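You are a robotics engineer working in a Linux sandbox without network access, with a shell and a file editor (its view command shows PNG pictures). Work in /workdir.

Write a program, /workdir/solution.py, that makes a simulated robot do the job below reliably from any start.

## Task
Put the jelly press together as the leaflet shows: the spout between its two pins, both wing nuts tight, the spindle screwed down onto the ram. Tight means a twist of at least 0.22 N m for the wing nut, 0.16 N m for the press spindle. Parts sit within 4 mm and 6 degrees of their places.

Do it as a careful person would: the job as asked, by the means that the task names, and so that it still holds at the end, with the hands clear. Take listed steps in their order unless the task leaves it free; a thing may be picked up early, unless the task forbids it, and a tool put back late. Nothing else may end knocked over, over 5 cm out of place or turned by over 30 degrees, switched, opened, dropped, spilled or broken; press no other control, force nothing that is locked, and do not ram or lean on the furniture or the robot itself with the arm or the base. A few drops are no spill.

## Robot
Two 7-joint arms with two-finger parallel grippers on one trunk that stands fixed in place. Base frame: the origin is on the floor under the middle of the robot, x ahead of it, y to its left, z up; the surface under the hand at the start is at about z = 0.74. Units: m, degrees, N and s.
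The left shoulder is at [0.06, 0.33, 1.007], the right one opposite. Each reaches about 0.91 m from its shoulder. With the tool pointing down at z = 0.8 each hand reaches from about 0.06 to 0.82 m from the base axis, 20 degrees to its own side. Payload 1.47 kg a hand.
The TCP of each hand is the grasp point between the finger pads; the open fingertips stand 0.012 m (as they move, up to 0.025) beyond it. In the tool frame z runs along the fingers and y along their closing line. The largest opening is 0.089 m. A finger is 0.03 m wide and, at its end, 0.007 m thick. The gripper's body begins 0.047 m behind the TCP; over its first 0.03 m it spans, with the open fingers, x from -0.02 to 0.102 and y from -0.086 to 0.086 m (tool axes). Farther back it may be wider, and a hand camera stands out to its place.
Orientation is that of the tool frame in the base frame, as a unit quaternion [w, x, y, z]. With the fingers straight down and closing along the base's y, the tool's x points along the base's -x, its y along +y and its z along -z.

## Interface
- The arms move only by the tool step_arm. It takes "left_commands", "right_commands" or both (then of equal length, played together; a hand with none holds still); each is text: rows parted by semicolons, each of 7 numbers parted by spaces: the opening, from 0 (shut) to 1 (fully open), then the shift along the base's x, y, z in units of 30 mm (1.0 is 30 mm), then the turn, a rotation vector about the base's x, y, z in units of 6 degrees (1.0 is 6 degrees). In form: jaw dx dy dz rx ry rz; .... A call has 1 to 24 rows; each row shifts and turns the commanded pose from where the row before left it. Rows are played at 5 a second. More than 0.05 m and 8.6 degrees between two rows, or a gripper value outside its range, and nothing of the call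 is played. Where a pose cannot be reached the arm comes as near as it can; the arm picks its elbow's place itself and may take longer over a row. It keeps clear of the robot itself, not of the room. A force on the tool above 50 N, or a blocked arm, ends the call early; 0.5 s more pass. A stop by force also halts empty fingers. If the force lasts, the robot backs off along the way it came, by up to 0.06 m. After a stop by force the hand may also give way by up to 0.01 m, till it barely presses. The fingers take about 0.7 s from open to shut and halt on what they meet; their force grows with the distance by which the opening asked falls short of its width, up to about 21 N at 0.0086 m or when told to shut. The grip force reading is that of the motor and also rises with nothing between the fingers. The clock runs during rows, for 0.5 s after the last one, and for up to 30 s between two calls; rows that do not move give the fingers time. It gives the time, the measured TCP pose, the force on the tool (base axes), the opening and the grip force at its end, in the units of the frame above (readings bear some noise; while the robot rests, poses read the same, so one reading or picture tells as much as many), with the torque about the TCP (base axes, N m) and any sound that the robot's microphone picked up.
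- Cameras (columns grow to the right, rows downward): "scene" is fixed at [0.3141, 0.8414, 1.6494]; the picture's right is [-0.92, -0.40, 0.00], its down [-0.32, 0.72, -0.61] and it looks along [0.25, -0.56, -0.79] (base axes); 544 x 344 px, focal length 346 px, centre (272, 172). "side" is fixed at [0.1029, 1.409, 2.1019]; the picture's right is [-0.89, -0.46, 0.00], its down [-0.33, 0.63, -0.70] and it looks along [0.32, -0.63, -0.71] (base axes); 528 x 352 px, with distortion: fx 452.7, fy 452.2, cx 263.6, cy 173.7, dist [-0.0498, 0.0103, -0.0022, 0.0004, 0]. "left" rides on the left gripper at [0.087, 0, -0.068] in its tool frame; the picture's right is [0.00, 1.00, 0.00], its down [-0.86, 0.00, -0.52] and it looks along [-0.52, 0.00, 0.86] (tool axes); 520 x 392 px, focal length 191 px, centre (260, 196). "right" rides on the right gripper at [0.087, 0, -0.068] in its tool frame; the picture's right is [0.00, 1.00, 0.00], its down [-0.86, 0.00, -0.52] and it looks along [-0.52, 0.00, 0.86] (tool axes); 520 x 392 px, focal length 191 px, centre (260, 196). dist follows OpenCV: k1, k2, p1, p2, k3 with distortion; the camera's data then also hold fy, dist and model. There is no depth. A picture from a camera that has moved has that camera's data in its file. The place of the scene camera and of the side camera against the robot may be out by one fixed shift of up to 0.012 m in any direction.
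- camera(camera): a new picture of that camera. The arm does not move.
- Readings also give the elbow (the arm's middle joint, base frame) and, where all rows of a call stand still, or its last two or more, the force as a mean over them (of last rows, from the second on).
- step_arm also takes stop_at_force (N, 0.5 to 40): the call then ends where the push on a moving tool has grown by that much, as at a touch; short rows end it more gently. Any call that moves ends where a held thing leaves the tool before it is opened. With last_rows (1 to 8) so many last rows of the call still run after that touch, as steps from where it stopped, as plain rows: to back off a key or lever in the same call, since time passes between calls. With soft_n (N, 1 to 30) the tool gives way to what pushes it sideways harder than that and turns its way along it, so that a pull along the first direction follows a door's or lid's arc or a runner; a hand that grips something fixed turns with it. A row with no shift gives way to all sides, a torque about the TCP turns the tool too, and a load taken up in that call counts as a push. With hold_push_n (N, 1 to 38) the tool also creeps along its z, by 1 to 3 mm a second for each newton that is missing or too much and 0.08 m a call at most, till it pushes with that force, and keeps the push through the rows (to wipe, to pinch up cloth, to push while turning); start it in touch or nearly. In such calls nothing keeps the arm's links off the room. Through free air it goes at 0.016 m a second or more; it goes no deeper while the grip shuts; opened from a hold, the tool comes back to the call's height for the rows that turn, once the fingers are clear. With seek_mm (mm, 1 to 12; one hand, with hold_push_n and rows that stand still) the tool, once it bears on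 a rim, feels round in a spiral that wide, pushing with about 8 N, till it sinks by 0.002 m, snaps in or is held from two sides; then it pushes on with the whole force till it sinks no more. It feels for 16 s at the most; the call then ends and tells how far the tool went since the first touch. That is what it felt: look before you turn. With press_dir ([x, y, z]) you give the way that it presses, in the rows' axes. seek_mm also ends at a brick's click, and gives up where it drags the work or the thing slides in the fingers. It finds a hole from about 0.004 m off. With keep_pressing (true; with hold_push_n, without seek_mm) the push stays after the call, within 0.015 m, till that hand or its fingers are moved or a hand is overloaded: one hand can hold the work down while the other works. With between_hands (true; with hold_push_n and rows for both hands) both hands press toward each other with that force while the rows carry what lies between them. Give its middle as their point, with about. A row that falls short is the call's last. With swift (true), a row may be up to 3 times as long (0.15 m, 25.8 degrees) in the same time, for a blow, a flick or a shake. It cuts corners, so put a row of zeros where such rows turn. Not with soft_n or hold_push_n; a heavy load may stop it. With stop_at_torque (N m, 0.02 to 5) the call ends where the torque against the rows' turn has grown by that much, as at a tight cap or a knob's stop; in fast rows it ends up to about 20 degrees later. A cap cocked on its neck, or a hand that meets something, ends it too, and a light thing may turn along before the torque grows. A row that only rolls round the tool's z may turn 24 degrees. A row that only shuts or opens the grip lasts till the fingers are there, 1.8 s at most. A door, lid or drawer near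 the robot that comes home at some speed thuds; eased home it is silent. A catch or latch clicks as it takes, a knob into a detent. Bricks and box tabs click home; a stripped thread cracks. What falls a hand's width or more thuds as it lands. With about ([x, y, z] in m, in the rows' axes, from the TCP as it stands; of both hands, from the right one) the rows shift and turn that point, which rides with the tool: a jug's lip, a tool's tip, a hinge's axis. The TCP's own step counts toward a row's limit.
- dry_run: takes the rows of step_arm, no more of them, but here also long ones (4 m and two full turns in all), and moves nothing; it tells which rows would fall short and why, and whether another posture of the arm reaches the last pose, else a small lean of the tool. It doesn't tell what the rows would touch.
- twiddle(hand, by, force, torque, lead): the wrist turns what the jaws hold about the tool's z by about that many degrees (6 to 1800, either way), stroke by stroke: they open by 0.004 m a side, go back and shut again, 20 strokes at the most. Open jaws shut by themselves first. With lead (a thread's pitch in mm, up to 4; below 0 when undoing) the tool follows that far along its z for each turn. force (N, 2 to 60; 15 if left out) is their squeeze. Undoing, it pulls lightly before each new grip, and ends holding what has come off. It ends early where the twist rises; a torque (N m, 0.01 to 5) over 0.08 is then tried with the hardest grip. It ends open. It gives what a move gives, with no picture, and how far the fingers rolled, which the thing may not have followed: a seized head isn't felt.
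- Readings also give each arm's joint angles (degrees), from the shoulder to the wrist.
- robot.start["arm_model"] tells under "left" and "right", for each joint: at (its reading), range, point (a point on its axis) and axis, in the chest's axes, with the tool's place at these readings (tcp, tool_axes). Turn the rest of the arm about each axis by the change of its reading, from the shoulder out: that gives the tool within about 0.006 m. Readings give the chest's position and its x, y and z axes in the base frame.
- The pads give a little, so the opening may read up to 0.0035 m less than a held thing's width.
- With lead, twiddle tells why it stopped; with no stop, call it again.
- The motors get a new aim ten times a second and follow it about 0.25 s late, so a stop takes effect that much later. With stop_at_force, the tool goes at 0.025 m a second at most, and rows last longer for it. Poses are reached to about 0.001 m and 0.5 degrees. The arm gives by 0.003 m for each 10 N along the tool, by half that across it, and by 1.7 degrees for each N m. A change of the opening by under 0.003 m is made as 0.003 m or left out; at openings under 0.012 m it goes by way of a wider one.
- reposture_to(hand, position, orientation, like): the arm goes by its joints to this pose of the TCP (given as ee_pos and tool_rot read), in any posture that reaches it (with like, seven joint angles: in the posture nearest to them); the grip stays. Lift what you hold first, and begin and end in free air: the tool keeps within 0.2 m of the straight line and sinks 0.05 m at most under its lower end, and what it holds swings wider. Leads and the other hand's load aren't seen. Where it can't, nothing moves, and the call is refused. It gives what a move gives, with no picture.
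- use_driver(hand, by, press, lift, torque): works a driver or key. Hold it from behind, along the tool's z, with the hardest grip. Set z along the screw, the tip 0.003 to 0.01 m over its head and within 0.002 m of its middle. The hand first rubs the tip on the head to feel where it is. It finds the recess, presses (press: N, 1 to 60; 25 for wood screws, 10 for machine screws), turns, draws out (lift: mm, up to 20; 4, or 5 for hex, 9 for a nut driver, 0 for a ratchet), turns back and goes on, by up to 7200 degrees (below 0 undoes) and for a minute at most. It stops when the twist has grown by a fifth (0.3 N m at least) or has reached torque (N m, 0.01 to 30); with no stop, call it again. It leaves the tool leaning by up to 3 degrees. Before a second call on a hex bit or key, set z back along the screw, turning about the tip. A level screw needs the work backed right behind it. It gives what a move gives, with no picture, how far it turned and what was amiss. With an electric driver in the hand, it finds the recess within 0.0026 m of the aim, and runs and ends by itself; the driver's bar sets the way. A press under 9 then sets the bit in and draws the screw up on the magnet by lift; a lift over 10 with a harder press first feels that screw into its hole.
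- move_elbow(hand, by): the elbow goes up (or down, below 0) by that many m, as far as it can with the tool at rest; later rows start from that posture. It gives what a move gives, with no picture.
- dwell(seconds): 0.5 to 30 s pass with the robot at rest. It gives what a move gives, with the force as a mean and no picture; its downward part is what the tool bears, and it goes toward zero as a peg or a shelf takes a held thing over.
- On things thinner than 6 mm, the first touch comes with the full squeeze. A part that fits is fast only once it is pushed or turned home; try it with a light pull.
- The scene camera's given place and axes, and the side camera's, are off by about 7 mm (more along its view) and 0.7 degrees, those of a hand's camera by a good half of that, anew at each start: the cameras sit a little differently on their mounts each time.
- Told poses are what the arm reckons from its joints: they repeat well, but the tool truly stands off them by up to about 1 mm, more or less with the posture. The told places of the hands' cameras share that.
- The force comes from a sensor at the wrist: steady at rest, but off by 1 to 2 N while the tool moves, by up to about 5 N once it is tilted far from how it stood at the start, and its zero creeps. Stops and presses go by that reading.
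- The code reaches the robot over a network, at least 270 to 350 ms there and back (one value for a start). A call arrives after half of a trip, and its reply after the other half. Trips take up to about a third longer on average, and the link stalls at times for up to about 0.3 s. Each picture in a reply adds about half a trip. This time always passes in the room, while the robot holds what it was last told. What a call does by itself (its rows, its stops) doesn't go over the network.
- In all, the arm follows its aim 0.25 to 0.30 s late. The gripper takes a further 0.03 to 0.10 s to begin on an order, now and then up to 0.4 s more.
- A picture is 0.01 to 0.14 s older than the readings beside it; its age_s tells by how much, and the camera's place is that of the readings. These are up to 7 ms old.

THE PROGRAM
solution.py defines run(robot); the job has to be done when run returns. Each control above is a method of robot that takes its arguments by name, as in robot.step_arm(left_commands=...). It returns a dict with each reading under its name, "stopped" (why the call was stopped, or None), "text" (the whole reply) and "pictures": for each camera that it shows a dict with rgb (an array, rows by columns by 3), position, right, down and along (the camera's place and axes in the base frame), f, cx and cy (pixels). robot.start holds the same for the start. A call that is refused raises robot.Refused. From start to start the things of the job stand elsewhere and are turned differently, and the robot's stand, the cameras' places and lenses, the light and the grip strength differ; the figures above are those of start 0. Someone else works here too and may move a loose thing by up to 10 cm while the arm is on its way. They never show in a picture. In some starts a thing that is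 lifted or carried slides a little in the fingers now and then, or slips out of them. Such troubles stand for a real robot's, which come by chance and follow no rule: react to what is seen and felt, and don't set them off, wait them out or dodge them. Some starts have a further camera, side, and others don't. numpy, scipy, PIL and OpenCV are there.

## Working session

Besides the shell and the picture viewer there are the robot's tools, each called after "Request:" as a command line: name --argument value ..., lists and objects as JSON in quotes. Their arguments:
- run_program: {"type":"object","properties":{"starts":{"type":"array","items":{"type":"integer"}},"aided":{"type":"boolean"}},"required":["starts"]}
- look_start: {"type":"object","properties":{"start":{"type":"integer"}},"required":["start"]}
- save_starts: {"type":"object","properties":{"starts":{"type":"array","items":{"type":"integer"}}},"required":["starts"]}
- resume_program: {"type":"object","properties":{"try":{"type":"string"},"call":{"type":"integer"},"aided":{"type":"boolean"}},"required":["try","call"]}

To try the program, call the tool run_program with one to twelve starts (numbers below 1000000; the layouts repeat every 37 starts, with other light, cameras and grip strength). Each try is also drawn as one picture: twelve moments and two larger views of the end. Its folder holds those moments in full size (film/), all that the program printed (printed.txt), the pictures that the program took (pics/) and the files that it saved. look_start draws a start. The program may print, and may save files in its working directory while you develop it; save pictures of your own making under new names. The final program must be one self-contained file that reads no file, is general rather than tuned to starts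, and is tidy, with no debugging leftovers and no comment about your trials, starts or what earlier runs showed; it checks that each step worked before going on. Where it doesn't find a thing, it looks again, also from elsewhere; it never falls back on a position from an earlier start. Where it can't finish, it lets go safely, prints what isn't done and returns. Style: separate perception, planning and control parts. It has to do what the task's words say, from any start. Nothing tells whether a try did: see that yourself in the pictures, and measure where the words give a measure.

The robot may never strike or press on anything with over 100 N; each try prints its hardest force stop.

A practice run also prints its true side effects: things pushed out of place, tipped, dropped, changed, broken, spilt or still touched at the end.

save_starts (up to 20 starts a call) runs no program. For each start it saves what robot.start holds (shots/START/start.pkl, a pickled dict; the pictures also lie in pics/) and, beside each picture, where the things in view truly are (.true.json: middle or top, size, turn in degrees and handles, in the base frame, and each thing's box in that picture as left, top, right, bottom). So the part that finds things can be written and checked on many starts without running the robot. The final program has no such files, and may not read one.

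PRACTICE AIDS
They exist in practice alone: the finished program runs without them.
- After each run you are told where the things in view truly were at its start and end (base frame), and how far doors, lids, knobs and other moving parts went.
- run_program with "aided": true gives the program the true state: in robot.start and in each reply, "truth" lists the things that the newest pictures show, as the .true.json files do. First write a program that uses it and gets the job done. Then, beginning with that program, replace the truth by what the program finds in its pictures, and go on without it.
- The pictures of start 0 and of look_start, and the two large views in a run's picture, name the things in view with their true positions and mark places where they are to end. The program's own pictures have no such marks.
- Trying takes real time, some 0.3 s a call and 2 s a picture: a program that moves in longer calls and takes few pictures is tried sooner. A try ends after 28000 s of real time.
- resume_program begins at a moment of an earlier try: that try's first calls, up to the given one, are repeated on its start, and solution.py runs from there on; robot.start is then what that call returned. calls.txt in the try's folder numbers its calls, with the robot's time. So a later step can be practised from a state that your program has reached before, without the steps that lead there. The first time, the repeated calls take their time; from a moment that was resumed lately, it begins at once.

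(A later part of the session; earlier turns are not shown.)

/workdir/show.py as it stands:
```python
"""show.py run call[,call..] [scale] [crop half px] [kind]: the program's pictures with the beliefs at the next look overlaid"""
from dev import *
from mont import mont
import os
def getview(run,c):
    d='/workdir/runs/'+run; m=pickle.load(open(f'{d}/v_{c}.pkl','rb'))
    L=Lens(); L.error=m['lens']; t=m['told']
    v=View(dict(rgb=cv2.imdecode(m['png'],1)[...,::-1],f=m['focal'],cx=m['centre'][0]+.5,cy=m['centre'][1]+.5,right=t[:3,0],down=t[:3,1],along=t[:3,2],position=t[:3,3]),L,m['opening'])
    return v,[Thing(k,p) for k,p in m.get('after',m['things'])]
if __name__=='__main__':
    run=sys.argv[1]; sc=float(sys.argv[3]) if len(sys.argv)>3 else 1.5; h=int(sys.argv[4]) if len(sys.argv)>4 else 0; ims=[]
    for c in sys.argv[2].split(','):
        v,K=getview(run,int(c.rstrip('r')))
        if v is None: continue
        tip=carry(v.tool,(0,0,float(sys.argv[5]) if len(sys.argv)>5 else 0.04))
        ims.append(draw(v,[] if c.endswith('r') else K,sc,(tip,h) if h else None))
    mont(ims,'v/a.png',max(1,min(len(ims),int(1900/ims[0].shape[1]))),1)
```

Request:
run_program --starts '[160,161,162,163,164,165,166,167,168,169]'

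```text
start 160: the program ran to its end; ended at 173 s after 53 calls; force stops 0; side effects: none; picture: runs/033_start160/film.png
truly, at the start (base frame, m): jelly press stand middle [0.652, 0.114, 0.835], turned 90.0 degrees; juice pan middle [0.534, 0.403, 0.75], turned 98.0 degrees; socket ring middle [0.748, 0.4, 0.749], turned -4.0 degrees; oak stave middle [0.395, 0.175, 0.787], turned -74.0 degrees; oak stave middle [0.387, -0.032, 0.787], turned 76.0 degrees; oak stave middle [0.523, -0.118, 0.795], turned -85.0 degrees; oak stave middle [0.564, -0.101, 0.787], turned -178.0 degrees; oak stave middle [0.572, -0.217, 0.787], turned -34.0 degrees; oak stave middle [0.79, -0.215, 0.787], turned -93.0 degrees; oak stave middle [0.554, -0.427, 0.787], turned -137.0 degrees; oak stave middle [0.404, -0.289, 0.787], turned -99.0 degrees; oak stave middle [0.434, -0.029, 0.787], turned 68.0 degrees; basket hoop middle [0.69, -0.131, 0.748], turned -85.0 degrees; wooden ram middle [0.811, 0.599, 0.788], turned 173.0 degrees; press yoke middle [0.459, 0.14, 0.751], turned -81.0 degrees; thick washer middle [0.589, -0.32, 0.758], turned -90.0 degrees
truly, at the end (base frame, m): jelly press stand middle [0.652, 0.114, 0.835], turned 90.0 degrees; juice pan middle [0.534, 0.403, 0.75], turned 98.0 degrees; socket ring middle [0.748, 0.4, 0.749], turned -4.0 degrees; oak stave middle [0.395, 0.175, 0.787], turned -74.0 degrees; oak stave middle [0.387, -0.032, 0.787], turned 76.0 degrees; oak stave middle [0.523, -0.118, 0.795], turned -85.0 degrees; oak stave middle [0.564, -0.101, 0.787], turned -178.0 degrees; oak stave middle [0.572, -0.217, 0.787], turned -34.0 degrees; oak stave middle [0.79, -0.215, 0.787], turned -93.0 degrees; oak stave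 middle [0.554, -0.427, 0.787], turned -137.0 degrees; oak stave middle [0.404, -0.289, 0.787], turned -99.0 degrees; oak stave middle [0.434, -0.029, 0.787], turned 68.0 degrees; basket hoop middle [0.69, -0.131, 0.748], turned -85.0 degrees; wooden ram middle [0.811, 0.599, 0.788], turned 173.0 degrees; press yoke middle [0.459, 0.14, 0.751], turned -81.0 degrees; thick washer middle [0.589, -0.32, 0.758], turned -90.0 degrees

start 161: the program ran to its end; ended at 167 s after 52 calls; force stops 0; side effects: none; picture: runs/033_start161/film.png
truly, at the start (base frame, m): jelly press stand middle [0.585, 0.263, 0.835], turned -168.0 degrees; juice pan middle [0.433, 0.664, 0.75], turned -136.0 degrees; socket ring middle [0.691, 0.496, 0.749], turned -89.0 degrees; oak stave middle [0.374, 0.111, 0.787], turned 178.0 degrees; oak stave middle [0.339, 0.017, 0.787], turned 105.0 degrees; oak stave middle [0.596, 0.032, 0.787], turned -98.0 degrees; oak stave middle [0.447, -0.238, 0.787], turned 73.0 degrees; oak stave middle [0.414, -0.297, 0.787], turned 138.0 degrees; oak stave middle [0.778, -0.182, 0.787], turned 69.0 degrees; oak stave middle [0.541, -0.08, 0.787], turned 40.0 degrees; oak stave middle [0.538, 0.054, 0.787], turned -79.0 degrees; oak stave middle [0.683, 0.084, 0.787], turned 62.0 degrees; basket hoop middle [0.732, -0.044, 0.748], turned -18.0 degrees; wooden ram middle [0.781, 0.649, 0.788], turned -160.0 degrees; press yoke middle [0.368, 0.28, 0.751], turned -87.0 degrees; thick washer middle [0.505, -0.156, 0.758], turned -89.0 degrees
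truly, at the end (base frame, m): jelly press stand middle [0.585, 0.263, 0.835], turned -168.0 degrees; juice pan middle [0.433, 0.664, 0.75], turned -136.0 degrees; socket ring middle [0.691, 0.496, 0.749], turned -89.0 degrees; oak stave middle [0.374, 0.111, 0.787], turned 178.0 degrees; oak stave middle [0.339, 0.017, 0.787], turned 105.0 degrees; oak stave middle [0.596, 0.032, 0.787], turned -98.0 degrees; oak stave middle [0.447, -0.238, 0.787], turned 73.0 degrees; oak stave middle [0.414, -0.297, 0.787], turned 138.0 degrees; oak stave middle [0.778, -0.182, 0.787], turned 69.0 degrees; oak stave middle [0.541, -0.08, 0.787], turned 40.0 degrees; oak stave middle [0.538, 0.054, 0.787], turned -79.0 degrees; oak stave middle [0.683, 0.084, 0.787], turned 62.0 degrees; basket hoop middle [0.732, -0.044, 0.748], turned -18.0 degrees; wooden ram middle [0.781, 0.649, 0.788], turned -160.0 degrees; press yoke middle [0.368, 0.28, 0.751], turned -87.0 degrees; thick washer middle [0.505, -0.156, 0.758], turned -89.0 degrees

start 162: the program ran to its end; ended at 148 s after 47 calls; force stops 0; side effects: none; picture: runs/033_start162/film.png
truly, at the start (base frame, m): jelly press stand middle [0.462, 0.587, 0.835], turned 45.0 degrees; juice pan middle [0.106, 0.764, 0.75], turned -51.0 degrees; socket ring middle [0.373, 0.791, 0.749], turned 135.0 degrees; oak stave middle [0.712, 0.127, 0.787], turned 164.0 degrees; oak stave middle [0.548, 0.438, 0.787], turned -43.0 degrees; oak stave middle [0.385, 0.365, 0.787], turned -48.0 degrees; oak stave middle [0.407, 0.398, 0.787], turned 164.0 degrees; oak stave middle [0.838, 0.331, 0.787], turned -98.0 degrees; oak stave middle [0.671, 0.084, 0.787], turned 98.0 degrees; oak stave middle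 [0.519, 0.178, 0.787], turned 157.0 degrees; oak stave middle [0.628, 0.357, 0.787], turned 14.0 degrees; oak stave middle [0.831, 0.469, 0.787], turned -14.0 degrees; basket hoop middle [0.669, 0.494, 0.748], turned -152.0 degrees; wooden ram middle [0.298, 1.013, 0.788], turned -13.0 degrees; press yoke middle [0.254, 0.481, 0.751], turned 145.0 degrees; thick washer middle [0.672, 0.248, 0.758], turned -45.0 degrees
truly, at the end (base frame, m): jelly press stand middle [0.462, 0.587, 0.835], turned 45.0 degrees; juice pan middle [0.106, 0.764, 0.75], turned -51.0 degrees; socket ring middle [0.373, 0.791, 0.749], turned 135.0 degrees; oak stave middle [0.712, 0.127, 0.787], turned 164.0 degrees; oak stave middle [0.548, 0.438, 0.787], turned -43.0 degrees; oak stave middle [0.385, 0.365, 0.787], turned -48.0 degrees; oak stave middle [0.407, 0.398, 0.787], turned 164.0 degrees; oak stave middle [0.838, 0.331, 0.787], turned -98.0 degrees; oak stave middle [0.671, 0.084, 0.787], turned 98.0 degrees; oak stave middle [0.519, 0.178, 0.787], turned 157.0 degrees; oak stave middle [0.628, 0.357, 0.787], turned 14.0 degrees; oak stave middle [0.831, 0.469, 0.787], turned -14.0 degrees; basket hoop middle [0.669, 0.494, 0.748], turned -152.0 degrees; wooden ram middle [0.298, 1.013, 0.788], turned -13.0 degrees; press yoke middle [0.254, 0.481, 0.751], turned 145.0 degrees; thick washer middle [0.672, 0.248, 0.758], turned -45.0 degrees

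start 163: the program ran to its end; ended at 179 s after 59 calls; force stops 0; side effects: none; picture: runs/033_start163/film.png
truly, at the start (base frame, m): jelly press stand middle [0.61, 0.156, 0.835], turned -99.0 degrees; juice pan middle [0.454, 0.472, 0.75], turned -82.0 degrees; socket ring middle [0.687, 0.4, 0.749], turned -91.0 degrees; oak stave middle [0.439, -0.382, 0.787], turned -179.0 degrees; oak stave middle [0.345, -0.162, 0.787], turned -78.0 degrees; oak stave middle [0.647, -0.372, 0.787], turned 148.0 degrees; oak stave middle [0.338, -0.007, 0.787], turned -93.0 degrees; oak stave middle [0.332, -0.1, 0.787], turned -119.0 degrees; oak stave middle [0.528, -0.049, 0.787], turned 62.0 degrees; oak stave middle [0.482, -0.363, 0.787], turned -62.0 degrees; oak stave middle [0.387, -0.337, 0.787], turned -120.0 degrees; oak stave middle [0.448, 0.126, 0.787], turned 101.0 degrees; basket hoop middle [0.65, -0.105, 0.748], turned 65.0 degrees; wooden ram middle [0.683, 0.595, 0.788], turned 47.0 degrees; press yoke middle [0.375, 0.158, 0.751], turned -92.0 degrees; thick washer middle [0.501, -0.25, 0.758], turned -90.0 degrees
truly, at the end (base frame, m): jelly press stand middle [0.61, 0.156, 0.835], turned -99.0 degrees; juice pan middle [0.454, 0.472, 0.75], turned -82.0 degrees; socket ring middle [0.687, 0.4, 0.749], turned -91.0 degrees; oak stave middle [0.439, -0.382, 0.787], turned -179.0 degrees; oak stave middle [0.345, -0.162, 0.787], turned -78.0 degrees; oak stave middle [0.647, -0.372, 0.787], turned 148.0 degrees; oak stave middle [0.338, -0.007, 0.787], turned -93.0 degrees; oak stave middle [0.332, -0.1, 0.787], turned -119.0 degrees; oak stave middle [0.528, -0.049, 0.787], turned 62.0 degrees; oak stave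 middle [0.482, -0.363, 0.787], turned -62.0 degrees; oak stave middle [0.387, -0.337, 0.787], turned -120.0 degrees; oak stave middle [0.448, 0.126, 0.787], turned 101.0 degrees; basket hoop middle [0.65, -0.105, 0.748], turned 65.0 degrees; wooden ram middle [0.683, 0.595, 0.788], turned 47.0 degrees; press yoke middle [0.375, 0.158, 0.751], turned -92.0 degrees; thick washer middle [0.501, -0.25, 0.758], turned -90.0 degrees

start 164: the program ran to its end; ended at 140 s after 46 calls; force stops 0; side effects: none; picture: runs/033_start164/film.png
truly, at the start (base frame, m): jelly press stand middle [0.665, 0.15, 0.835], turned -90.0 degrees; juice pan middle [0.529, 0.422, 0.75], turned 1.0 degrees; socket ring middle [0.756, 0.421, 0.749], turned 3.0 degrees; oak stave middle [0.445, -0.084, 0.787], turned -98.0 degrees; oak stave middle [0.604, -0.013, 0.787], turned 7.0 degrees; oak stave middle [0.62, -0.384, 0.787], turned 77.0 degrees; oak stave middle [0.437, -0.134, 0.787], turned -57.0 degrees; oak stave middle [0.531, 0.042, 0.787], turned 94.0 degrees; oak stave middle [0.817, 0.056, 0.787], turned -70.0 degrees; oak stave middle [0.43, 0.101, 0.787], turned -152.0 degrees; oak stave middle [0.814, -0.183, 0.787], turned 94.0 degrees; oak stave middle [0.43, -0.22, 0.787], turned 45.0 degrees; basket hoop middle [0.72, -0.09, 0.748], turned -95.0 degrees; wooden ram middle [0.795, 0.632, 0.788], turned -164.0 degrees; press yoke middle [0.485, 0.15, 0.751], turned -90.0 degrees; thick washer middle [0.591, -0.246, 0.758], turned -81.0 degrees
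truly, at the end (base frame, m): jelly press stand middle [0.665, 0.15, 0.835], turned -90.0 degrees; juice pan middle [0.529, 0.422, 0.75], turned 1.0 degrees; socket ring middle [0.756, 0.421, 0.749], turned 3.0 degrees; oak stave middle [0.445, -0.084, 0.787], turned -98.0 degrees; oak stave middle [0.604, -0.013, 0.787], turned 7.0 degrees; oak stave middle [0.62, -0.384, 0.787], turned 77.0 degrees; oak stave middle [0.437, -0.134, 0.787], turned -57.0 degrees; oak stave middle [0.531, 0.042, 0.787], turned 94.0 degrees; oak stave middle [0.817, 0.056, 0.787], turned -70.0 degrees; oak stave middle [0.43, 0.101, 0.787], turned -152.0 degrees; oak stave middle [0.814, -0.183, 0.787], turned 94.0 degrees; oak stave middle [0.43, -0.22, 0.787], turned 45.0 degrees; basket hoop middle [0.72, -0.09, 0.748], turned -95.0 degrees; wooden ram middle [0.795, 0.632, 0.788], turned -164.0 degrees; press yoke middle [0.485, 0.15, 0.751], turned -90.0 degrees; thick washer middle [0.591, -0.246, 0.758], turned -81.0 degrees

start 165: the program ran to its end; ended at 159 s after 51 calls; force stops 0; side effects: none; picture: runs/033_start165/film.png
truly, at the start (base frame, m): jelly press stand middle [0.648, 0.144, 0.835], turned 179.0 degrees; juice pan middle [0.513, 0.425, 0.75], turned 157.0 degrees; socket ring middle [0.727, 0.345, 0.749], turned -90.0 degrees; oak stave middle [0.386, -0.049, 0.787], turned 94.0 degrees; oak stave middle [0.39, 0.124, 0.787], turned -104.0 degrees; oak stave middle [0.498, 0.002, 0.787], turned 171.0 degrees; oak stave middle [0.463, -0.375, 0.787], turned 161.0 degrees; oak stave middle [0.389, -0.367, 0.787], turned -4.0 degrees; oak stave middle [0.529, -0.397, 0.787], turned -102.0 degrees; oak stave middle [0.7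, -0.373, 0.787], turned -140.0 degrees; oak stave middle [0.498, -0.157, 0.795], turned -91.0 degrees; oak stave middle [0.398, -0.239, 0.787], turned 95.0 degrees; basket hoop middle [0.678, -0.074, 0.748], turned -176.0 degrees; wooden ram middle [0.752, 0.511, 0.788], turned -163.0 degrees; press yoke middle [0.434, 0.112, 0.751], turned -90.0 degrees; thick washer middle [0.561, -0.274, 0.758], turned -84.0 degrees
truly, at the end (base frame, m): jelly press stand middle [0.648, 0.144, 0.835], turned 179.0 degrees; juice pan middle [0.513, 0.425, 0.75], turned 157.0 degrees; socket ring middle [0.727, 0.345, 0.749], turned -90.0 degrees; oak stave middle [0.386, -0.049, 0.787], turned 94.0 degrees; oak stave middle [0.39, 0.124, 0.787], turned -104.0 degrees; oak stave middle [0.498, 0.002, 0.787], turned 171.0 degrees; oak stave middle [0.463, -0.375, 0.787], turned 161.0 degrees; oak stave middle [0.389, -0.367, 0.787], turned -4.0 degrees; oak stave middle [0.529, -0.397, 0.787], turned -102.0 degrees; oak stave middle [0.7, -0.373, 0.787], turned -140.0 degrees; oak stave middle [0.498, -0.157, 0.795], turned -91.0 degrees; oak stave middle [0.398, -0.239, 0.787], turned 95.0 degrees; basket hoop middle [0.678, -0.074, 0.748], turned -176.0 degrees; wooden ram middle [0.752, 0.511, 0.788], turned -163.0 degrees; press yoke middle [0.434, 0.112, 0.751], turned -90.0 degrees; thick washer middle [0.561, -0.274, 0.758], turned -84.0 degrees

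start 166: the program ran to its end; ended at 152 s after 47 calls; force stops 0; side effects: none; picture: runs/033_start166/film.png
truly, at the start (base frame, m): jelly press stand middle [0.646, 0.207, 0.835], turned -88.0 degrees; juice pan middle [0.498, 0.52, 0.75], turned 166.0 degrees; socket ring middle [0.733, 0.453, 0.749], turned 74.0 degrees; oak stave middle [0.381, -0.008, 0.787], turned 134.0 degrees; oak stave middle [0.632, 0.021, 0.787], turned 77.0 degrees; oak stave middle [0.504, 0.123, 0.787], turned -84.0 degrees; oak stave middle [0.455, -0.277, 0.787], turned 80.0 degrees; oak stave middle [0.497, -0.296, 0.787], turned -80.0 degrees; oak stave middle [0.381, 0.055, 0.787], turned -171.0 degrees; oak stave middle [0.719, -0.183, 0.787], turned -108.0 degrees; oak stave middle [0.549, -0.313, 0.787], turned -106.0 degrees; oak stave middle [0.379, -0.072, 0.787], turned -179.0 degrees; basket hoop middle [0.733, -0.043, 0.748], turned -82.0 degrees; wooden ram middle [0.739, 0.702, 0.788], turned -92.0 degrees; press yoke middle [0.435, 0.2, 0.751], turned -90.0 degrees; thick washer middle [0.551, -0.2, 0.758], turned -90.0 degrees
truly, at the end (base frame, m): jelly press stand middle [0.646, 0.207, 0.835], turned -88.0 degrees; juice pan middle [0.498, 0.52, 0.75], turned 166.0 degrees; socket ring middle [0.733, 0.453, 0.749], turned 74.0 degrees; oak stave middle [0.381, -0.008, 0.787], turned 134.0 degrees; oak stave middle [0.632, 0.021, 0.787], turned 77.0 degrees; oak stave middle [0.504, 0.123, 0.787], turned -84.0 degrees; oak stave middle [0.455, -0.277, 0.787], turned 80.0 degrees; oak stave middle [0.497, -0.296, 0.787], turned -80.0 degrees; oak stave middle [0.381, 0.055, 0.787], turned -171.0 degrees; oak stave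 middle [0.719, -0.183, 0.787], turned -108.0 degrees; oak stave middle [0.549, -0.313, 0.787], turned -106.0 degrees; oak stave middle [0.379, -0.072, 0.787], turned -179.0 degrees; basket hoop middle [0.733, -0.043, 0.748], turned -82.0 degrees; wooden ram middle [0.739, 0.702, 0.788], turned -92.0 degrees; press yoke middle [0.435, 0.2, 0.751], turned -90.0 degrees; thick washer middle [0.551, -0.2, 0.758], turned -90.0 degrees

start 167: the program ran to its end; ended at 179 s after 60 calls; force stops 0; side effects: none; picture: runs/033_start167/film.png
truly, at the start (base frame, m): jelly press stand middle [0.627, 0.21, 0.835], turned -176.0 degrees; juice pan middle [0.449, 0.517, 0.75], turned 93.0 degrees; socket ring middle [0.669, 0.511, 0.749], turned -85.0 degrees; oak stave middle [0.327, 0.081, 0.787], turned -22.0 degrees; oak stave middle [0.459, 0.138, 0.787], turned 78.0 degrees; oak stave middle [0.551, -0.04, 0.787], turned -130.0 degrees; oak stave middle [0.341, -0.081, 0.787], turned 128.0 degrees; oak stave middle [0.335, -0.152, 0.787], turned 80.0 degrees; oak stave middle [0.45, -0.23, 0.787], turned -98.0 degrees; oak stave middle [0.386, 0.111, 0.787], turned -17.0 degrees; oak stave middle [0.447, 0.281, 0.787], turned 141.0 degrees; oak stave middle [0.377, -0.257, 0.787], turned -164.0 degrees; basket hoop middle [0.692, -0.013, 0.748], turned 85.0 degrees; wooden ram middle [0.708, 0.67, 0.788], turned 81.0 degrees; press yoke middle [0.385, 0.269, 0.751], turned -93.0 degrees; thick washer middle [0.501, -0.15, 0.758], turned -90.0 degrees
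truly, at the end (base frame, m): jelly press stand middle [0.627, 0.21, 0.835], turned -176.0 degrees; juice pan middle [0.449, 0.517, 0.75], turned 93.0 degrees; socket ring middle [0.669, 0.511, 0.749], turned -85.0 degrees; oak stave middle [0.327, 0.081, 0.787], turned -22.0 degrees; oak stave middle [0.459, 0.138, 0.787], turned 78.0 degrees; oak stave middle [0.551, -0.04, 0.787], turned -130.0 degrees; oak stave middle [0.341, -0.081, 0.787], turned 128.0 degrees; oak stave middle [0.335, -0.152, 0.787], turned 80.0 degrees; oak stave middle [0.45, -0.23, 0.787], turned -98.0 degrees; oak stave middle [0.386, 0.111, 0.787], turned -17.0 degrees; oak stave middle [0.447, 0.281, 0.787], turned 141.0 degrees; oak stave middle [0.377, -0.257, 0.787], turned -164.0 degrees; basket hoop middle [0.692, -0.013, 0.748], turned 85.0 degrees; wooden ram middle [0.708, 0.67, 0.788], turned 81.0 degrees; press yoke middle [0.385, 0.269, 0.751], turned -93.0 degrees; thick washer middle [0.501, -0.15, 0.758], turned -90.0 degrees

start 168: the program ran to its end; ended at 176 s after 57 calls; force stops 0; side effects: none; picture: runs/033_start168/film.png
truly, at the start (base frame, m): jelly press stand middle [0.569, 0.141, 0.835], turned -178.0 degrees; juice pan middle [0.393, 0.378, 0.75], turned 79.0 degrees; socket ring middle [0.607, 0.34, 0.749], turned -89.0 degrees; oak stave middle [0.523, 0.003, 0.787], turned -168.0 degrees; oak stave middle [0.274, -0.149, 0.787], turned 75.0 degrees; oak stave middle [0.317, 0.038, 0.787], turned 65.0 degrees; oak stave middle [0.58, -0.031, 0.787], turned 178.0 degrees; oak stave middle [0.653, -0.31, 0.787], turned -96.0 degrees; oak stave middle [0.324, -0.379, 0.787], turned 58.0 degrees; oak stave middle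 [0.553, -0.424, 0.787], turned -93.0 degrees; oak stave middle [0.447, -0.021, 0.787], turned -54.0 degrees; oak stave middle [0.512, -0.378, 0.787], turned -51.0 degrees; basket hoop middle [0.58, -0.16, 0.748], turned -163.0 degrees; wooden ram middle [0.668, 0.556, 0.788], turned -2.0 degrees; press yoke middle [0.379, 0.108, 0.751], turned -95.0 degrees; thick washer middle [0.451, -0.3, 0.758], turned -90.0 degrees
truly, at the end (base frame, m): jelly press stand middle [0.569, 0.141, 0.835], turned -178.0 degrees; juice pan middle [0.393, 0.378, 0.75], turned 79.0 degrees; socket ring middle [0.607, 0.34, 0.749], turned -89.0 degrees; oak stave middle [0.523, 0.003, 0.787], turned -168.0 degrees; oak stave middle [0.274, -0.149, 0.787], turned 75.0 degrees; oak stave middle [0.317, 0.038, 0.787], turned 65.0 degrees; oak stave middle [0.58, -0.031, 0.787], turned 178.0 degrees; oak stave middle [0.653, -0.31, 0.787], turned -96.0 degrees; oak stave middle [0.324, -0.379, 0.787], turned 58.0 degrees; oak stave middle [0.553, -0.424, 0.787], turned -93.0 degrees; oak stave middle [0.447, -0.021, 0.787], turned -54.0 degrees; oak stave middle [0.512, -0.378, 0.787], turned -51.0 degrees; basket hoop middle [0.58, -0.16, 0.748], turned -163.0 degrees; wooden ram middle [0.668, 0.556, 0.788], turned -2.0 degrees; press yoke middle [0.379, 0.108, 0.751], turned -95.0 degrees; thick washer middle [0.451, -0.3, 0.758], turned -90.0 degrees

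start 169: the program ran to its end; ended at 176 s after 58 calls; force stops 0; side effects: none; picture: runs/033_start169/film.png
truly, at the start (base frame, m): jelly press stand middle [0.618, 0.171, 0.835], turned -173.0 degrees; juice pan middle [0.441, 0.477, 0.75], turned -104.0 degrees; socket ring middle [0.686, 0.386, 0.749], turned -87.0 degrees; oak stave middle [0.372, 0.01, 0.787], turned 154.0 degrees; oak stave middle [0.74, -0.049, 0.787], turned 41.0 degrees; oak stave middle [0.511, 0.003, 0.787], turned 92.0 degrees; oak stave middle [0.351, -0.16, 0.787], turned -103.0 degrees; oak stave middle [0.721, -0.16, 0.787], turned 64.0 degrees; oak stave middle [0.337, -0.095, 0.787], turned 119.0 degrees; oak stave middle [0.385, -0.146, 0.795], turned -90.0 degrees; oak stave middle [0.429, 0.152, 0.787], turned -85.0 degrees; oak stave middle [0.34, -0.229, 0.787], turned -137.0 degrees; basket hoop middle [0.623, -0.103, 0.748], turned -88.0 degrees; wooden ram middle [0.641, 0.571, 0.788], turned 88.0 degrees; press yoke middle [0.367, 0.174, 0.751], turned 85.0 degrees; thick washer middle [0.508, -0.24, 0.758], turned -91.0 degrees
truly, at the end (base frame, m): jelly press stand middle [0.618, 0.171, 0.835], turned -173.0 degrees; juice pan middle [0.441, 0.477, 0.75], turned -104.0 degrees; socket ring middle [0.686, 0.386, 0.749], turned -87.0 degrees; oak stave middle [0.372, 0.01, 0.787], turned 154.0 degrees; oak stave middle [0.74, -0.049, 0.787], turned 41.0 degrees; oak stave middle [0.511, 0.003, 0.787], turned 92.0 degrees; oak stave middle [0.351, -0.16, 0.787], turned -103.0 degrees; oak stave middle [0.721, -0.16, 0.787], turned 64.0 degrees; oak stave middle [0.337, -0.095, 0.787], turned 119.0 degrees; oak stave middle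 [0.385, -0.146, 0.795], turned -90.0 degrees; oak stave middle [0.429, 0.152, 0.787], turned -85.0 degrees; oak stave middle [0.34, -0.229, 0.787], turned -137.0 degrees; basket hoop middle [0.623, -0.103, 0.748], turned -88.0 degrees; wooden ram middle [0.641, 0.571, 0.788], turned 88.0 degrees; press yoke middle [0.367, 0.174, 0.751], turned 85.0 degrees; thick washer middle [0.508, -0.24, 0.758], turned -91.0 degrees
```

```bash
cd /workdir && ls runs | tail -3 && tail -5 solution.py
```

```text
033_start167
033_start168
033_start169
    for board in w.every("board"):
        p = carry(board.pose, (-0.07, 0, 0))
        views = job.tour(views_round(job.chains, p, TABLE + 0.1, 4))
        if len(views) < 4: views += job.tour(views_round(job.chains, p, TABLE + 0.15, 3))
        checkpoint(job, "nuts")
```

Request:
run_program --starts '[170,171,172,173,174,175,176,177,178]'

```text
start 170: the program ran to its end; ended at 166 s after 54 calls; force stops 0; side effects: none; picture: runs/034_start170/film.png
truly, at the start (base frame, m): jelly press stand middle [0.639, 0.173, 0.835], turned -88.0 degrees; juice pan middle [0.496, 0.438, 0.75], turned -82.0 degrees; socket ring middle [0.787, 0.453, 0.749], turned -86.0 degrees; oak stave middle [0.496, 0.04, 0.787], turned 99.0 degrees; oak stave middle [0.496, 0.226, 0.787], turned -107.0 degrees; oak stave middle [0.387, 0.119, 0.787], turned -157.0 degrees; oak stave middle [0.598, -0.17, 0.787], turned 93.0 degrees; oak stave middle [0.568, -0.328, 0.787], turned 121.0 degrees; oak stave middle [0.59, -0.061, 0.787], turned 57.0 degrees; oak stave middle [0.426, -0.329, 0.787], turned -121.0 degrees; oak stave middle [0.392, 0.046, 0.787], turned 77.0 degrees; oak stave middle [0.63, -0.347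, 0.787], turned -70.0 degrees; basket hoop middle [0.717, -0.116, 0.748], turned -106.0 degrees; wooden ram middle [0.704, 0.649, 0.788], turned -136.0 degrees; press yoke middle [0.438, 0.128, 0.751], turned -90.0 degrees; thick washer middle [0.551, -0.25, 0.758], turned -90.0 degrees
truly, at the end (base frame, m): jelly press stand middle [0.639, 0.173, 0.835], turned -88.0 degrees; juice pan middle [0.496, 0.438, 0.75], turned -82.0 degrees; socket ring middle [0.787, 0.453, 0.749], turned -86.0 degrees; oak stave middle [0.496, 0.04, 0.787], turned 99.0 degrees; oak stave middle [0.496, 0.226, 0.787], turned -107.0 degrees; oak stave middle [0.387, 0.119, 0.787], turned -157.0 degrees; oak stave middle [0.598, -0.17, 0.787], turned 93.0 degrees; oak stave middle [0.568, -0.328, 0.787], turned 121.0 degrees; oak stave middle [0.59, -0.061, 0.787], turned 57.0 degrees; oak stave middle [0.426, -0.329, 0.787], turned -121.0 degrees; oak stave middle [0.392, 0.046, 0.787], turned 77.0 degrees; oak stave middle [0.63, -0.347, 0.787], turned -70.0 degrees; basket hoop middle [0.717, -0.116, 0.748], turned -106.0 degrees; wooden ram middle [0.704, 0.649, 0.788], turned -136.0 degrees; press yoke middle [0.438, 0.128, 0.751], turned -90.0 degrees; thick washer middle [0.551, -0.25, 0.758], turned -90.0 degrees

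start 171: the program ran to its end; ended at 161 s after 50 calls; force stops 0; side effects: none; picture: runs/034_start171/film.png
truly, at the start (base frame, m): jelly press stand middle [0.665, 0.1, 0.835], turned -90.0 degrees; juice pan middle [0.549, 0.366, 0.75], turned 91.0 degrees; socket ring middle [0.797, 0.365, 0.749], turned -89.0 degrees; oak stave middle [0.426, -0.235, 0.787], turned 129.0 degrees; oak stave middle [0.519, -0.053, 0.787], turned -178.0 degrees; oak stave middle [0.585, -0.104, 0.795], turned -90.0 degrees; oak stave middle [0.471, -0.055, 0.787], turned 176.0 degrees; oak stave middle [0.618, -0.247, 0.746], turned 87.0 degrees; oak stave middle [0.834, 0.064, 0.787], turned 126.0 degrees; oak stave middle [0.587, -0.414, 0.787], turned 178.0 degrees; oak stave middle [0.51, -0.409, 0.787], turned -6.0 degrees; oak stave middle [0.669, -0.383, 0.787], turned -142.0 degrees; basket hoop middle [0.75, -0.141, 0.748], turned -82.0 degrees; wooden ram middle [0.655, 0.572, 0.788], turned -11.0 degrees; press yoke middle [0.473, 0.118, 0.751], turned -79.0 degrees; thick washer middle [0.601, -0.3, 0.758], turned -90.0 degrees
truly, at the end (base frame, m): jelly press stand middle [0.665, 0.1, 0.835], turned -90.0 degrees; juice pan middle [0.549, 0.366, 0.75], turned 91.0 degrees; socket ring middle [0.797, 0.365, 0.749], turned -89.0 degrees; oak stave middle [0.426, -0.235, 0.787], turned 129.0 degrees; oak stave middle [0.519, -0.053, 0.787], turned -178.0 degrees; oak stave middle [0.585, -0.104, 0.795], turned -90.0 degrees; oak stave middle [0.471, -0.055, 0.787], turned 176.0 degrees; oak stave middle [0.618, -0.247, 0.746], turned 87.0 degrees; oak stave middle [0.834, 0.064, 0.787], turned 126.0 degrees; oak stave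 middle [0.587, -0.414, 0.787], turned 178.0 degrees; oak stave middle [0.51, -0.409, 0.787], turned -6.0 degrees; oak stave middle [0.669, -0.383, 0.787], turned -142.0 degrees; basket hoop middle [0.75, -0.141, 0.748], turned -82.0 degrees; wooden ram middle [0.655, 0.572, 0.788], turned -11.0 degrees; press yoke middle [0.473, 0.118, 0.751], turned -79.0 degrees; thick washer middle [0.601, -0.3, 0.758], turned -90.0 degrees

start 172: the program ran to its end; ended at 175 s after 56 calls; force stops 0; side effects: none; picture: runs/034_start172/film.png
truly, at the start (base frame, m): jelly press stand middle [0.565, 0.25, 0.835], turned -90.0 degrees; juice pan middle [0.435, 0.557, 0.75], turned -88.0 degrees; socket ring middle [0.684, 0.488, 0.749], turned -77.0 degrees; oak stave middle [0.423, 0.103, 0.787], turned -36.0 degrees; oak stave middle [0.332, -0.067, 0.787], turned 166.0 degrees; oak stave middle [0.714, 0.195, 0.787], turned -89.0 degrees; oak stave middle [0.538, 0.084, 0.787], turned 11.0 degrees; oak stave middle [0.339, -0.017, 0.787], turned 80.0 degrees; oak stave middle [0.539, 0.03, 0.787], turned -8.0 degrees; oak stave middle [0.435, 0.219, 0.787], turned -72.0 degrees; oak stave middle [0.7, -0.204, 0.787], turned 37.0 degrees; oak stave middle [0.628, -0.279, 0.787], turned -117.0 degrees; basket hoop middle [0.663, 0.01, 0.748], turned -16.0 degrees; wooden ram middle [0.755, 0.656, 0.788], turned 60.0 degrees; press yoke middle [0.377, 0.27, 0.751], turned -94.0 degrees; thick washer middle [0.501, -0.15, 0.758], turned -90.0 degrees
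truly, at the end (base frame, m): jelly press stand middle [0.565, 0.25, 0.835], turned -90.0 degrees; juice pan middle [0.435, 0.557, 0.75], turned -88.0 degrees; socket ring middle [0.684, 0.488, 0.749], turned -77.0 degrees; oak stave middle [0.423, 0.103, 0.787], turned -36.0 degrees; oak stave middle [0.332, -0.067, 0.787], turned 166.0 degrees; oak stave middle [0.714, 0.195, 0.787], turned -89.0 degrees; oak stave middle [0.538, 0.084, 0.787], turned 11.0 degrees; oak stave middle [0.339, -0.017, 0.787], turned 80.0 degrees; oak stave middle [0.539, 0.03, 0.787], turned -8.0 degrees; oak stave middle [0.435, 0.219, 0.787], turned -72.0 degrees; oak stave middle [0.7, -0.204, 0.787], turned 37.0 degrees; oak stave middle [0.628, -0.279, 0.787], turned -117.0 degrees; basket hoop middle [0.663, 0.01, 0.748], turned -16.0 degrees; wooden ram middle [0.755, 0.656, 0.788], turned 60.0 degrees; press yoke middle [0.377, 0.27, 0.751], turned -94.0 degrees; thick washer middle [0.501, -0.15, 0.758], turned -90.0 degrees

start 173: the program ran to its end; ended at 165 s after 52 calls; force stops 0; side effects: none; picture: runs/034_start173/film.png
truly, at the start (base frame, m): jelly press stand middle [0.583, 0.192, 0.835], turned -89.0 degrees; juice pan middle [0.444, 0.543, 0.75], turned 67.0 degrees; socket ring middle [0.689, 0.44, 0.749], turned -77.0 degrees; oak stave middle [0.339, 0.085, 0.787], turned -55.0 degrees; oak stave middle [0.427, 0.037, 0.787], turned -19.0 degrees; oak stave middle [0.427, -0.304, 0.787], turned -121.0 degrees; oak stave middle [0.326, -0.06, 0.787], turned 127.0 degrees; oak stave middle [0.444, 0.154, 0.787], turned 82.0 degrees; oak stave middle [0.516, -0.084, 0.787], turned -108.0 degrees; oak stave middle [0.385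, -0.096, 0.795], turned -90.0 degrees; oak stave middle [0.726, -0.105, 0.787], turned -113.0 degrees; oak stave middle [0.353, -0.303, 0.787], turned -164.0 degrees; basket hoop middle [0.612, -0.069, 0.748], turned -93.0 degrees; wooden ram middle [0.763, 0.619, 0.788], turned 122.0 degrees; press yoke middle [0.39, 0.191, 0.751], turned -92.0 degrees; thick washer middle [0.501, -0.2, 0.758], turned -90.0 degrees
truly, at the end (base frame, m): jelly press stand middle [0.583, 0.192, 0.835], turned -89.0 degrees; juice pan middle [0.444, 0.543, 0.75], turned 67.0 degrees; socket ring middle [0.689, 0.44, 0.749], turned -77.0 degrees; oak stave middle [0.339, 0.085, 0.787], turned -55.0 degrees; oak stave middle [0.427, 0.037, 0.787], turned -19.0 degrees; oak stave middle [0.427, -0.304, 0.787], turned -121.0 degrees; oak stave middle [0.326, -0.06, 0.787], turned 127.0 degrees; oak stave middle [0.444, 0.154, 0.787], turned 82.0 degrees; oak stave middle [0.516, -0.084, 0.787], turned -108.0 degrees; oak stave middle [0.385, -0.096, 0.795], turned -90.0 degrees; oak stave middle [0.726, -0.105, 0.787], turned -113.0 degrees; oak stave middle [0.353, -0.303, 0.787], turned -164.0 degrees; basket hoop middle [0.612, -0.069, 0.748], turned -93.0 degrees; wooden ram middle [0.763, 0.619, 0.788], turned 122.0 degrees; press yoke middle [0.39, 0.191, 0.751], turned -92.0 degrees; thick washer middle [0.501, -0.2, 0.758], turned -90.0 degrees

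start 174: the program ran to its end; ended at 161 s after 51 calls; force stops 0; side effects: none; picture: runs/034_start174/film.png
truly, at the start (base frame, m): jelly press stand middle [0.649, 0.271, 0.835], turned -173.0 degrees; juice pan middle [0.465, 0.537, 0.75], turned -4.0 degrees; socket ring middle [0.667, 0.495, 0.749], turned -79.0 degrees; oak stave middle [0.376, 0.027, 0.787], turned 65.0 degrees; oak stave middle [0.394, -0.109, 0.755], turned -97.0 degrees; oak stave middle [0.475, 0.198, 0.787], turned 91.0 degrees; oak stave middle [0.575, -0.242, 0.787], turned -33.0 degrees; oak stave middle [0.56, 0.101, 0.787], turned -172.0 degrees; oak stave middle [0.787, -0.17, 0.787], turned -14.0 degrees; oak stave middle [0.592, -0.077, 0.787], turned -173.0 degrees; oak stave middle [0.391, 0.165, 0.787], turned 108.0 degrees; oak stave middle [0.389, 0.098, 0.787], turned 177.0 degrees; basket hoop middle [0.698, -0.007, 0.748], turned 4.0 degrees; wooden ram middle [0.676, 0.656, 0.788], turned -157.0 degrees; press yoke middle [0.435, 0.25, 0.751], turned -90.0 degrees; thick washer middle [0.565, -0.149, 0.758], turned -91.0 degrees
truly, at the end (base frame, m): jelly press stand middle [0.649, 0.271, 0.835], turned -173.0 degrees; juice pan middle [0.465, 0.537, 0.75], turned -4.0 degrees; socket ring middle [0.667, 0.495, 0.749], turned -79.0 degrees; oak stave middle [0.376, 0.027, 0.787], turned 65.0 degrees; oak stave middle [0.394, -0.109, 0.755], turned -97.0 degrees; oak stave middle [0.475, 0.198, 0.787], turned 91.0 degrees; oak stave middle [0.575, -0.242, 0.787], turned -33.0 degrees; oak stave middle [0.56, 0.101, 0.787], turned -172.0 degrees; oak stave middle [0.787, -0.17, 0.787], turned -14.0 degrees; oak stave middle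 [0.592, -0.077, 0.787], turned -173.0 degrees; oak stave middle [0.391, 0.165, 0.787], turned 108.0 degrees; oak stave middle [0.389, 0.098, 0.787], turned 177.0 degrees; basket hoop middle [0.698, -0.007, 0.748], turned 4.0 degrees; wooden ram middle [0.676, 0.656, 0.788], turned -157.0 degrees; press yoke middle [0.435, 0.25, 0.751], turned -90.0 degrees; thick washer middle [0.565, -0.149, 0.758], turned -91.0 degrees

start 175: the program ran to its end; ended at 158 s after 51 calls; force stops 0; side effects: none; picture: runs/034_start175/film.png
truly, at the start (base frame, m): jelly press stand middle [0.694, 0.143, 0.835], turned -96.0 degrees; juice pan middle [0.521, 0.487, 0.75], turned -111.0 degrees; socket ring middle [0.78, 0.393, 0.749], turned -94.0 degrees; oak stave middle [0.547, 0.14, 0.787], turned -78.0 degrees; oak stave middle [0.554, -0.379, 0.787], turned 3.0 degrees; oak stave middle [0.621, -0.162, 0.787], turned -90.0 degrees; oak stave middle [0.516, 0.014, 0.787], turned 149.0 degrees; oak stave middle [0.424, -0.103, 0.787], turned 99.0 degrees; oak stave middle [0.466, -0.35, 0.787], turned -153.0 degrees; oak stave middle [0.43, -0.205, 0.787], turned 84.0 degrees; oak stave middle [0.667, -0.372, 0.787], turned 55.0 degrees; oak stave middle [0.437, 0.043, 0.787], turned -45.0 degrees; basket hoop middle [0.72, -0.102, 0.748], turned -97.0 degrees; wooden ram middle [0.722, 0.558, 0.788], turned -6.0 degrees; press yoke middle [0.488, 0.176, 0.751], turned -89.0 degrees; thick washer middle [0.597, -0.25, 0.758], turned -95.0 degrees
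truly, at the end (base frame, m): jelly press stand middle [0.694, 0.143, 0.835], turned -96.0 degrees; juice pan middle [0.521, 0.487, 0.75], turned -111.0 degrees; socket ring middle [0.78, 0.393, 0.749], turned -94.0 degrees; oak stave middle [0.547, 0.14, 0.787], turned -78.0 degrees; oak stave middle [0.554, -0.379, 0.787], turned 3.0 degrees; oak stave middle [0.621, -0.162, 0.787], turned -90.0 degrees; oak stave middle [0.516, 0.014, 0.787], turned 149.0 degrees; oak stave middle [0.424, -0.103, 0.787], turned 99.0 degrees; oak stave middle [0.466, -0.35, 0.787], turned -153.0 degrees; oak stave middle [0.43, -0.205, 0.787], turned 84.0 degrees; oak stave middle [0.667, -0.372, 0.787], turned 55.0 degrees; oak stave middle [0.437, 0.043, 0.787], turned -45.0 degrees; basket hoop middle [0.72, -0.102, 0.748], turned -97.0 degrees; wooden ram middle [0.722, 0.558, 0.788], turned -6.0 degrees; press yoke middle [0.488, 0.176, 0.751], turned -89.0 degrees; thick washer middle [0.597, -0.25, 0.758], turned -95.0 degrees

start 176: the program ran to its end; ended at 165 s after 52 calls; force stops 0; side effects: none; picture: runs/034_start176/film.png
truly, at the start (base frame, m): jelly press stand middle [0.548, 0.257, 0.835], turned -88.0 degrees; juice pan middle [0.413, 0.553, 0.75], turned -30.0 degrees; socket ring middle [0.677, 0.509, 0.749], turned -156.0 degrees; oak stave middle [0.49, -0.255, 0.787], turned 155.0 degrees; oak stave middle [0.71, 0.1, 0.787], turned 172.0 degrees; oak stave middle [0.703, 0.234, 0.787], turned -33.0 degrees; oak stave middle [0.346, -0.053, 0.787], turned -58.0 degrees; oak stave middle [0.546, -0.091, 0.787], turned -11.0 degrees; oak stave middle [0.479, -0.302, 0.787], turned -63.0 degrees; oak stave middle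 [0.389, -0.044, 0.795], turned -90.0 degrees; oak stave middle [0.331, 0.07, 0.787], turned -32.0 degrees; oak stave middle [0.718, -0.259, 0.787], turned 71.0 degrees; basket hoop middle [0.61, 0.033, 0.748], turned -90.0 degrees; wooden ram middle [0.724, 0.695, 0.788], turned -79.0 degrees; press yoke middle [0.389, 0.242, 0.751], turned -96.0 degrees; thick washer middle [0.481, -0.154, 0.758], turned -91.0 degrees
truly, at the end (base frame, m): jelly press stand middle [0.548, 0.257, 0.835], turned -88.0 degrees; juice pan middle [0.413, 0.553, 0.75], turned -30.0 degrees; socket ring middle [0.677, 0.509, 0.749], turned -156.0 degrees; oak stave middle [0.49, -0.255, 0.787], turned 155.0 degrees; oak stave middle [0.71, 0.1, 0.787], turned 172.0 degrees; oak stave middle [0.703, 0.234, 0.787], turned -33.0 degrees; oak stave middle [0.346, -0.053, 0.787], turned -58.0 degrees; oak stave middle [0.546, -0.091, 0.787], turned -11.0 degrees; oak stave middle [0.479, -0.302, 0.787], turned -63.0 degrees; oak stave middle [0.389, -0.044, 0.795], turned -90.0 degrees; oak stave middle [0.331, 0.07, 0.787], turned -32.0 degrees; oak stave middle [0.718, -0.259, 0.787], turned 71.0 degrees; basket hoop middle [0.61, 0.033, 0.748], turned -90.0 degrees; wooden ram middle [0.724, 0.695, 0.788], turned -79.0 degrees; press yoke middle [0.389, 0.242, 0.751], turned -96.0 degrees; thick washer middle [0.481, -0.154, 0.758], turned -91.0 degrees

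start 177: the program ran to its end; ended at 157 s after 50 calls; force stops 0; side effects: none; picture: runs/034_start177/film.png
truly, at the start (base frame, m): jelly press stand middle [0.555, 0.153, 0.835], turned -92.0 degrees; juice pan middle [0.456, 0.435, 0.75], turned -109.0 degrees; socket ring middle [0.677, 0.395, 0.749], turned -90.0 degrees; oak stave middle [0.572, -0.064, 0.787], turned 2.0 degrees; oak stave middle [0.715, 0.074, 0.787], turned -111.0 degrees; oak stave middle [0.581, -0.018, 0.787], turned -90.0 degrees; oak stave middle [0.337, -0.182, 0.787], turned 53.0 degrees; oak stave middle [0.394, 0.014, 0.787], turned -119.0 degrees; oak stave middle [0.757, -0.207, 0.787], turned -43.0 degrees; oak stave middle [0.482, -0.345, 0.787], turned -161.0 degrees; oak stave middle [0.325, -0.093, 0.787], turned 175.0 degrees; oak stave middle [0.398, 0.233, 0.787], turned -135.0 degrees; basket hoop middle [0.702, -0.109, 0.748], turned 90.0 degrees; wooden ram middle [0.73, 0.557, 0.788], turned 2.0 degrees; press yoke middle [0.334, 0.131, 0.751], turned -87.0 degrees; thick washer middle [0.486, -0.259, 0.758], turned -94.0 degrees
truly, at the end (base frame, m): jelly press stand middle [0.555, 0.153, 0.835], turned -92.0 degrees; juice pan middle [0.456, 0.435, 0.75], turned -109.0 degrees; socket ring middle [0.677, 0.395, 0.749], turned -90.0 degrees; oak stave middle [0.572, -0.064, 0.787], turned 2.0 degrees; oak stave middle [0.715, 0.074, 0.787], turned -111.0 degrees; oak stave middle [0.581, -0.018, 0.787], turned -90.0 degrees; oak stave middle [0.337, -0.182, 0.787], turned 53.0 degrees; oak stave middle [0.394, 0.014, 0.787], turned -119.0 degrees; oak stave middle [0.757, -0.207, 0.787], turned -43.0 degrees; oak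 stave middle [0.482, -0.345, 0.787], turned -161.0 degrees; oak stave middle [0.325, -0.093, 0.787], turned 175.0 degrees; oak stave middle [0.398, 0.233, 0.787], turned -135.0 degrees; basket hoop middle [0.702, -0.109, 0.748], turned 90.0 degrees; wooden ram middle [0.73, 0.557, 0.788], turned 2.0 degrees; press yoke middle [0.334, 0.131, 0.751], turned -87.0 degrees; thick washer middle [0.486, -0.259, 0.758], turned -94.0 degrees

start 178: the program ran to its end; ended at 168 s after 52 calls; force stops 0; side effects: none; picture: runs/034_start178/film.png
truly, at the start (base frame, m): jelly press stand middle [0.625, 0.324, 0.835], turned 4.0 degrees; juice pan middle [0.517, 0.672, 0.75], turned 4.0 degrees; socket ring middle [0.712, 0.535, 0.749], turned -97.0 degrees; oak stave middle [0.47, -0.136, 0.787], turned 127.0 degrees; oak stave middle [0.492, 0.17, 0.787], turned -81.0 degrees; oak stave middle [0.546, 0.081, 0.795], turned -93.0 degrees; oak stave middle [0.409, -0.167, 0.787], turned -47.0 degrees; oak stave middle [0.38, 0.165, 0.787], turned -39.0 degrees; oak stave middle [0.379, 0.107, 0.787], turned -73.0 degrees; oak stave middle [0.388, 0.054, 0.787], turned -110.0 degrees; oak stave middle [0.378, 0.222, 0.787], turned -85.0 degrees; oak stave middle [0.432, -0.094, 0.787], turned 89.0 degrees; basket hoop middle [0.732, 0.074, 0.748], turned -97.0 degrees; wooden ram middle [0.754, 0.765, 0.788], turned -8.0 degrees; press yoke middle [0.435, 0.3, 0.751], turned -90.0 degrees; thick washer middle [0.639, -0.13, 0.758], turned -73.0 degrees
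truly, at the end (base frame, m): jelly press stand middle [0.625, 0.324, 0.835], turned 4.0 degrees; juice pan middle [0.517, 0.672, 0.75], turned 4.0 degrees; socket ring middle [0.712, 0.535, 0.749], turned -97.0 degrees; oak stave middle [0.47, -0.136, 0.787], turned 127.0 degrees; oak stave middle [0.492, 0.17, 0.787], turned -81.0 degrees; oak stave middle [0.546, 0.081, 0.795], turned -93.0 degrees; oak stave middle [0.409, -0.167, 0.787], turned -47.0 degrees; oak stave middle [0.38, 0.165, 0.787], turned -39.0 degrees; oak stave middle [0.379, 0.107, 0.787], turned -73.0 degrees; oak stave middle [0.388, 0.054, 0.787], turned -110.0 degrees; oak stave middle [0.378, 0.222, 0.787], turned -85.0 degrees; oak stave middle [0.432, -0.094, 0.787], turned 89.0 degrees; basket hoop middle [0.732, 0.074, 0.748], turned -97.0 degrees; wooden ram middle [0.754, 0.765, 0.788], turned -8.0 degrees; press yoke middle [0.435, 0.3, 0.751], turned -90.0 degrees; thick washer middle [0.639, -0.13, 0.758], turned -73.0 degrees
```

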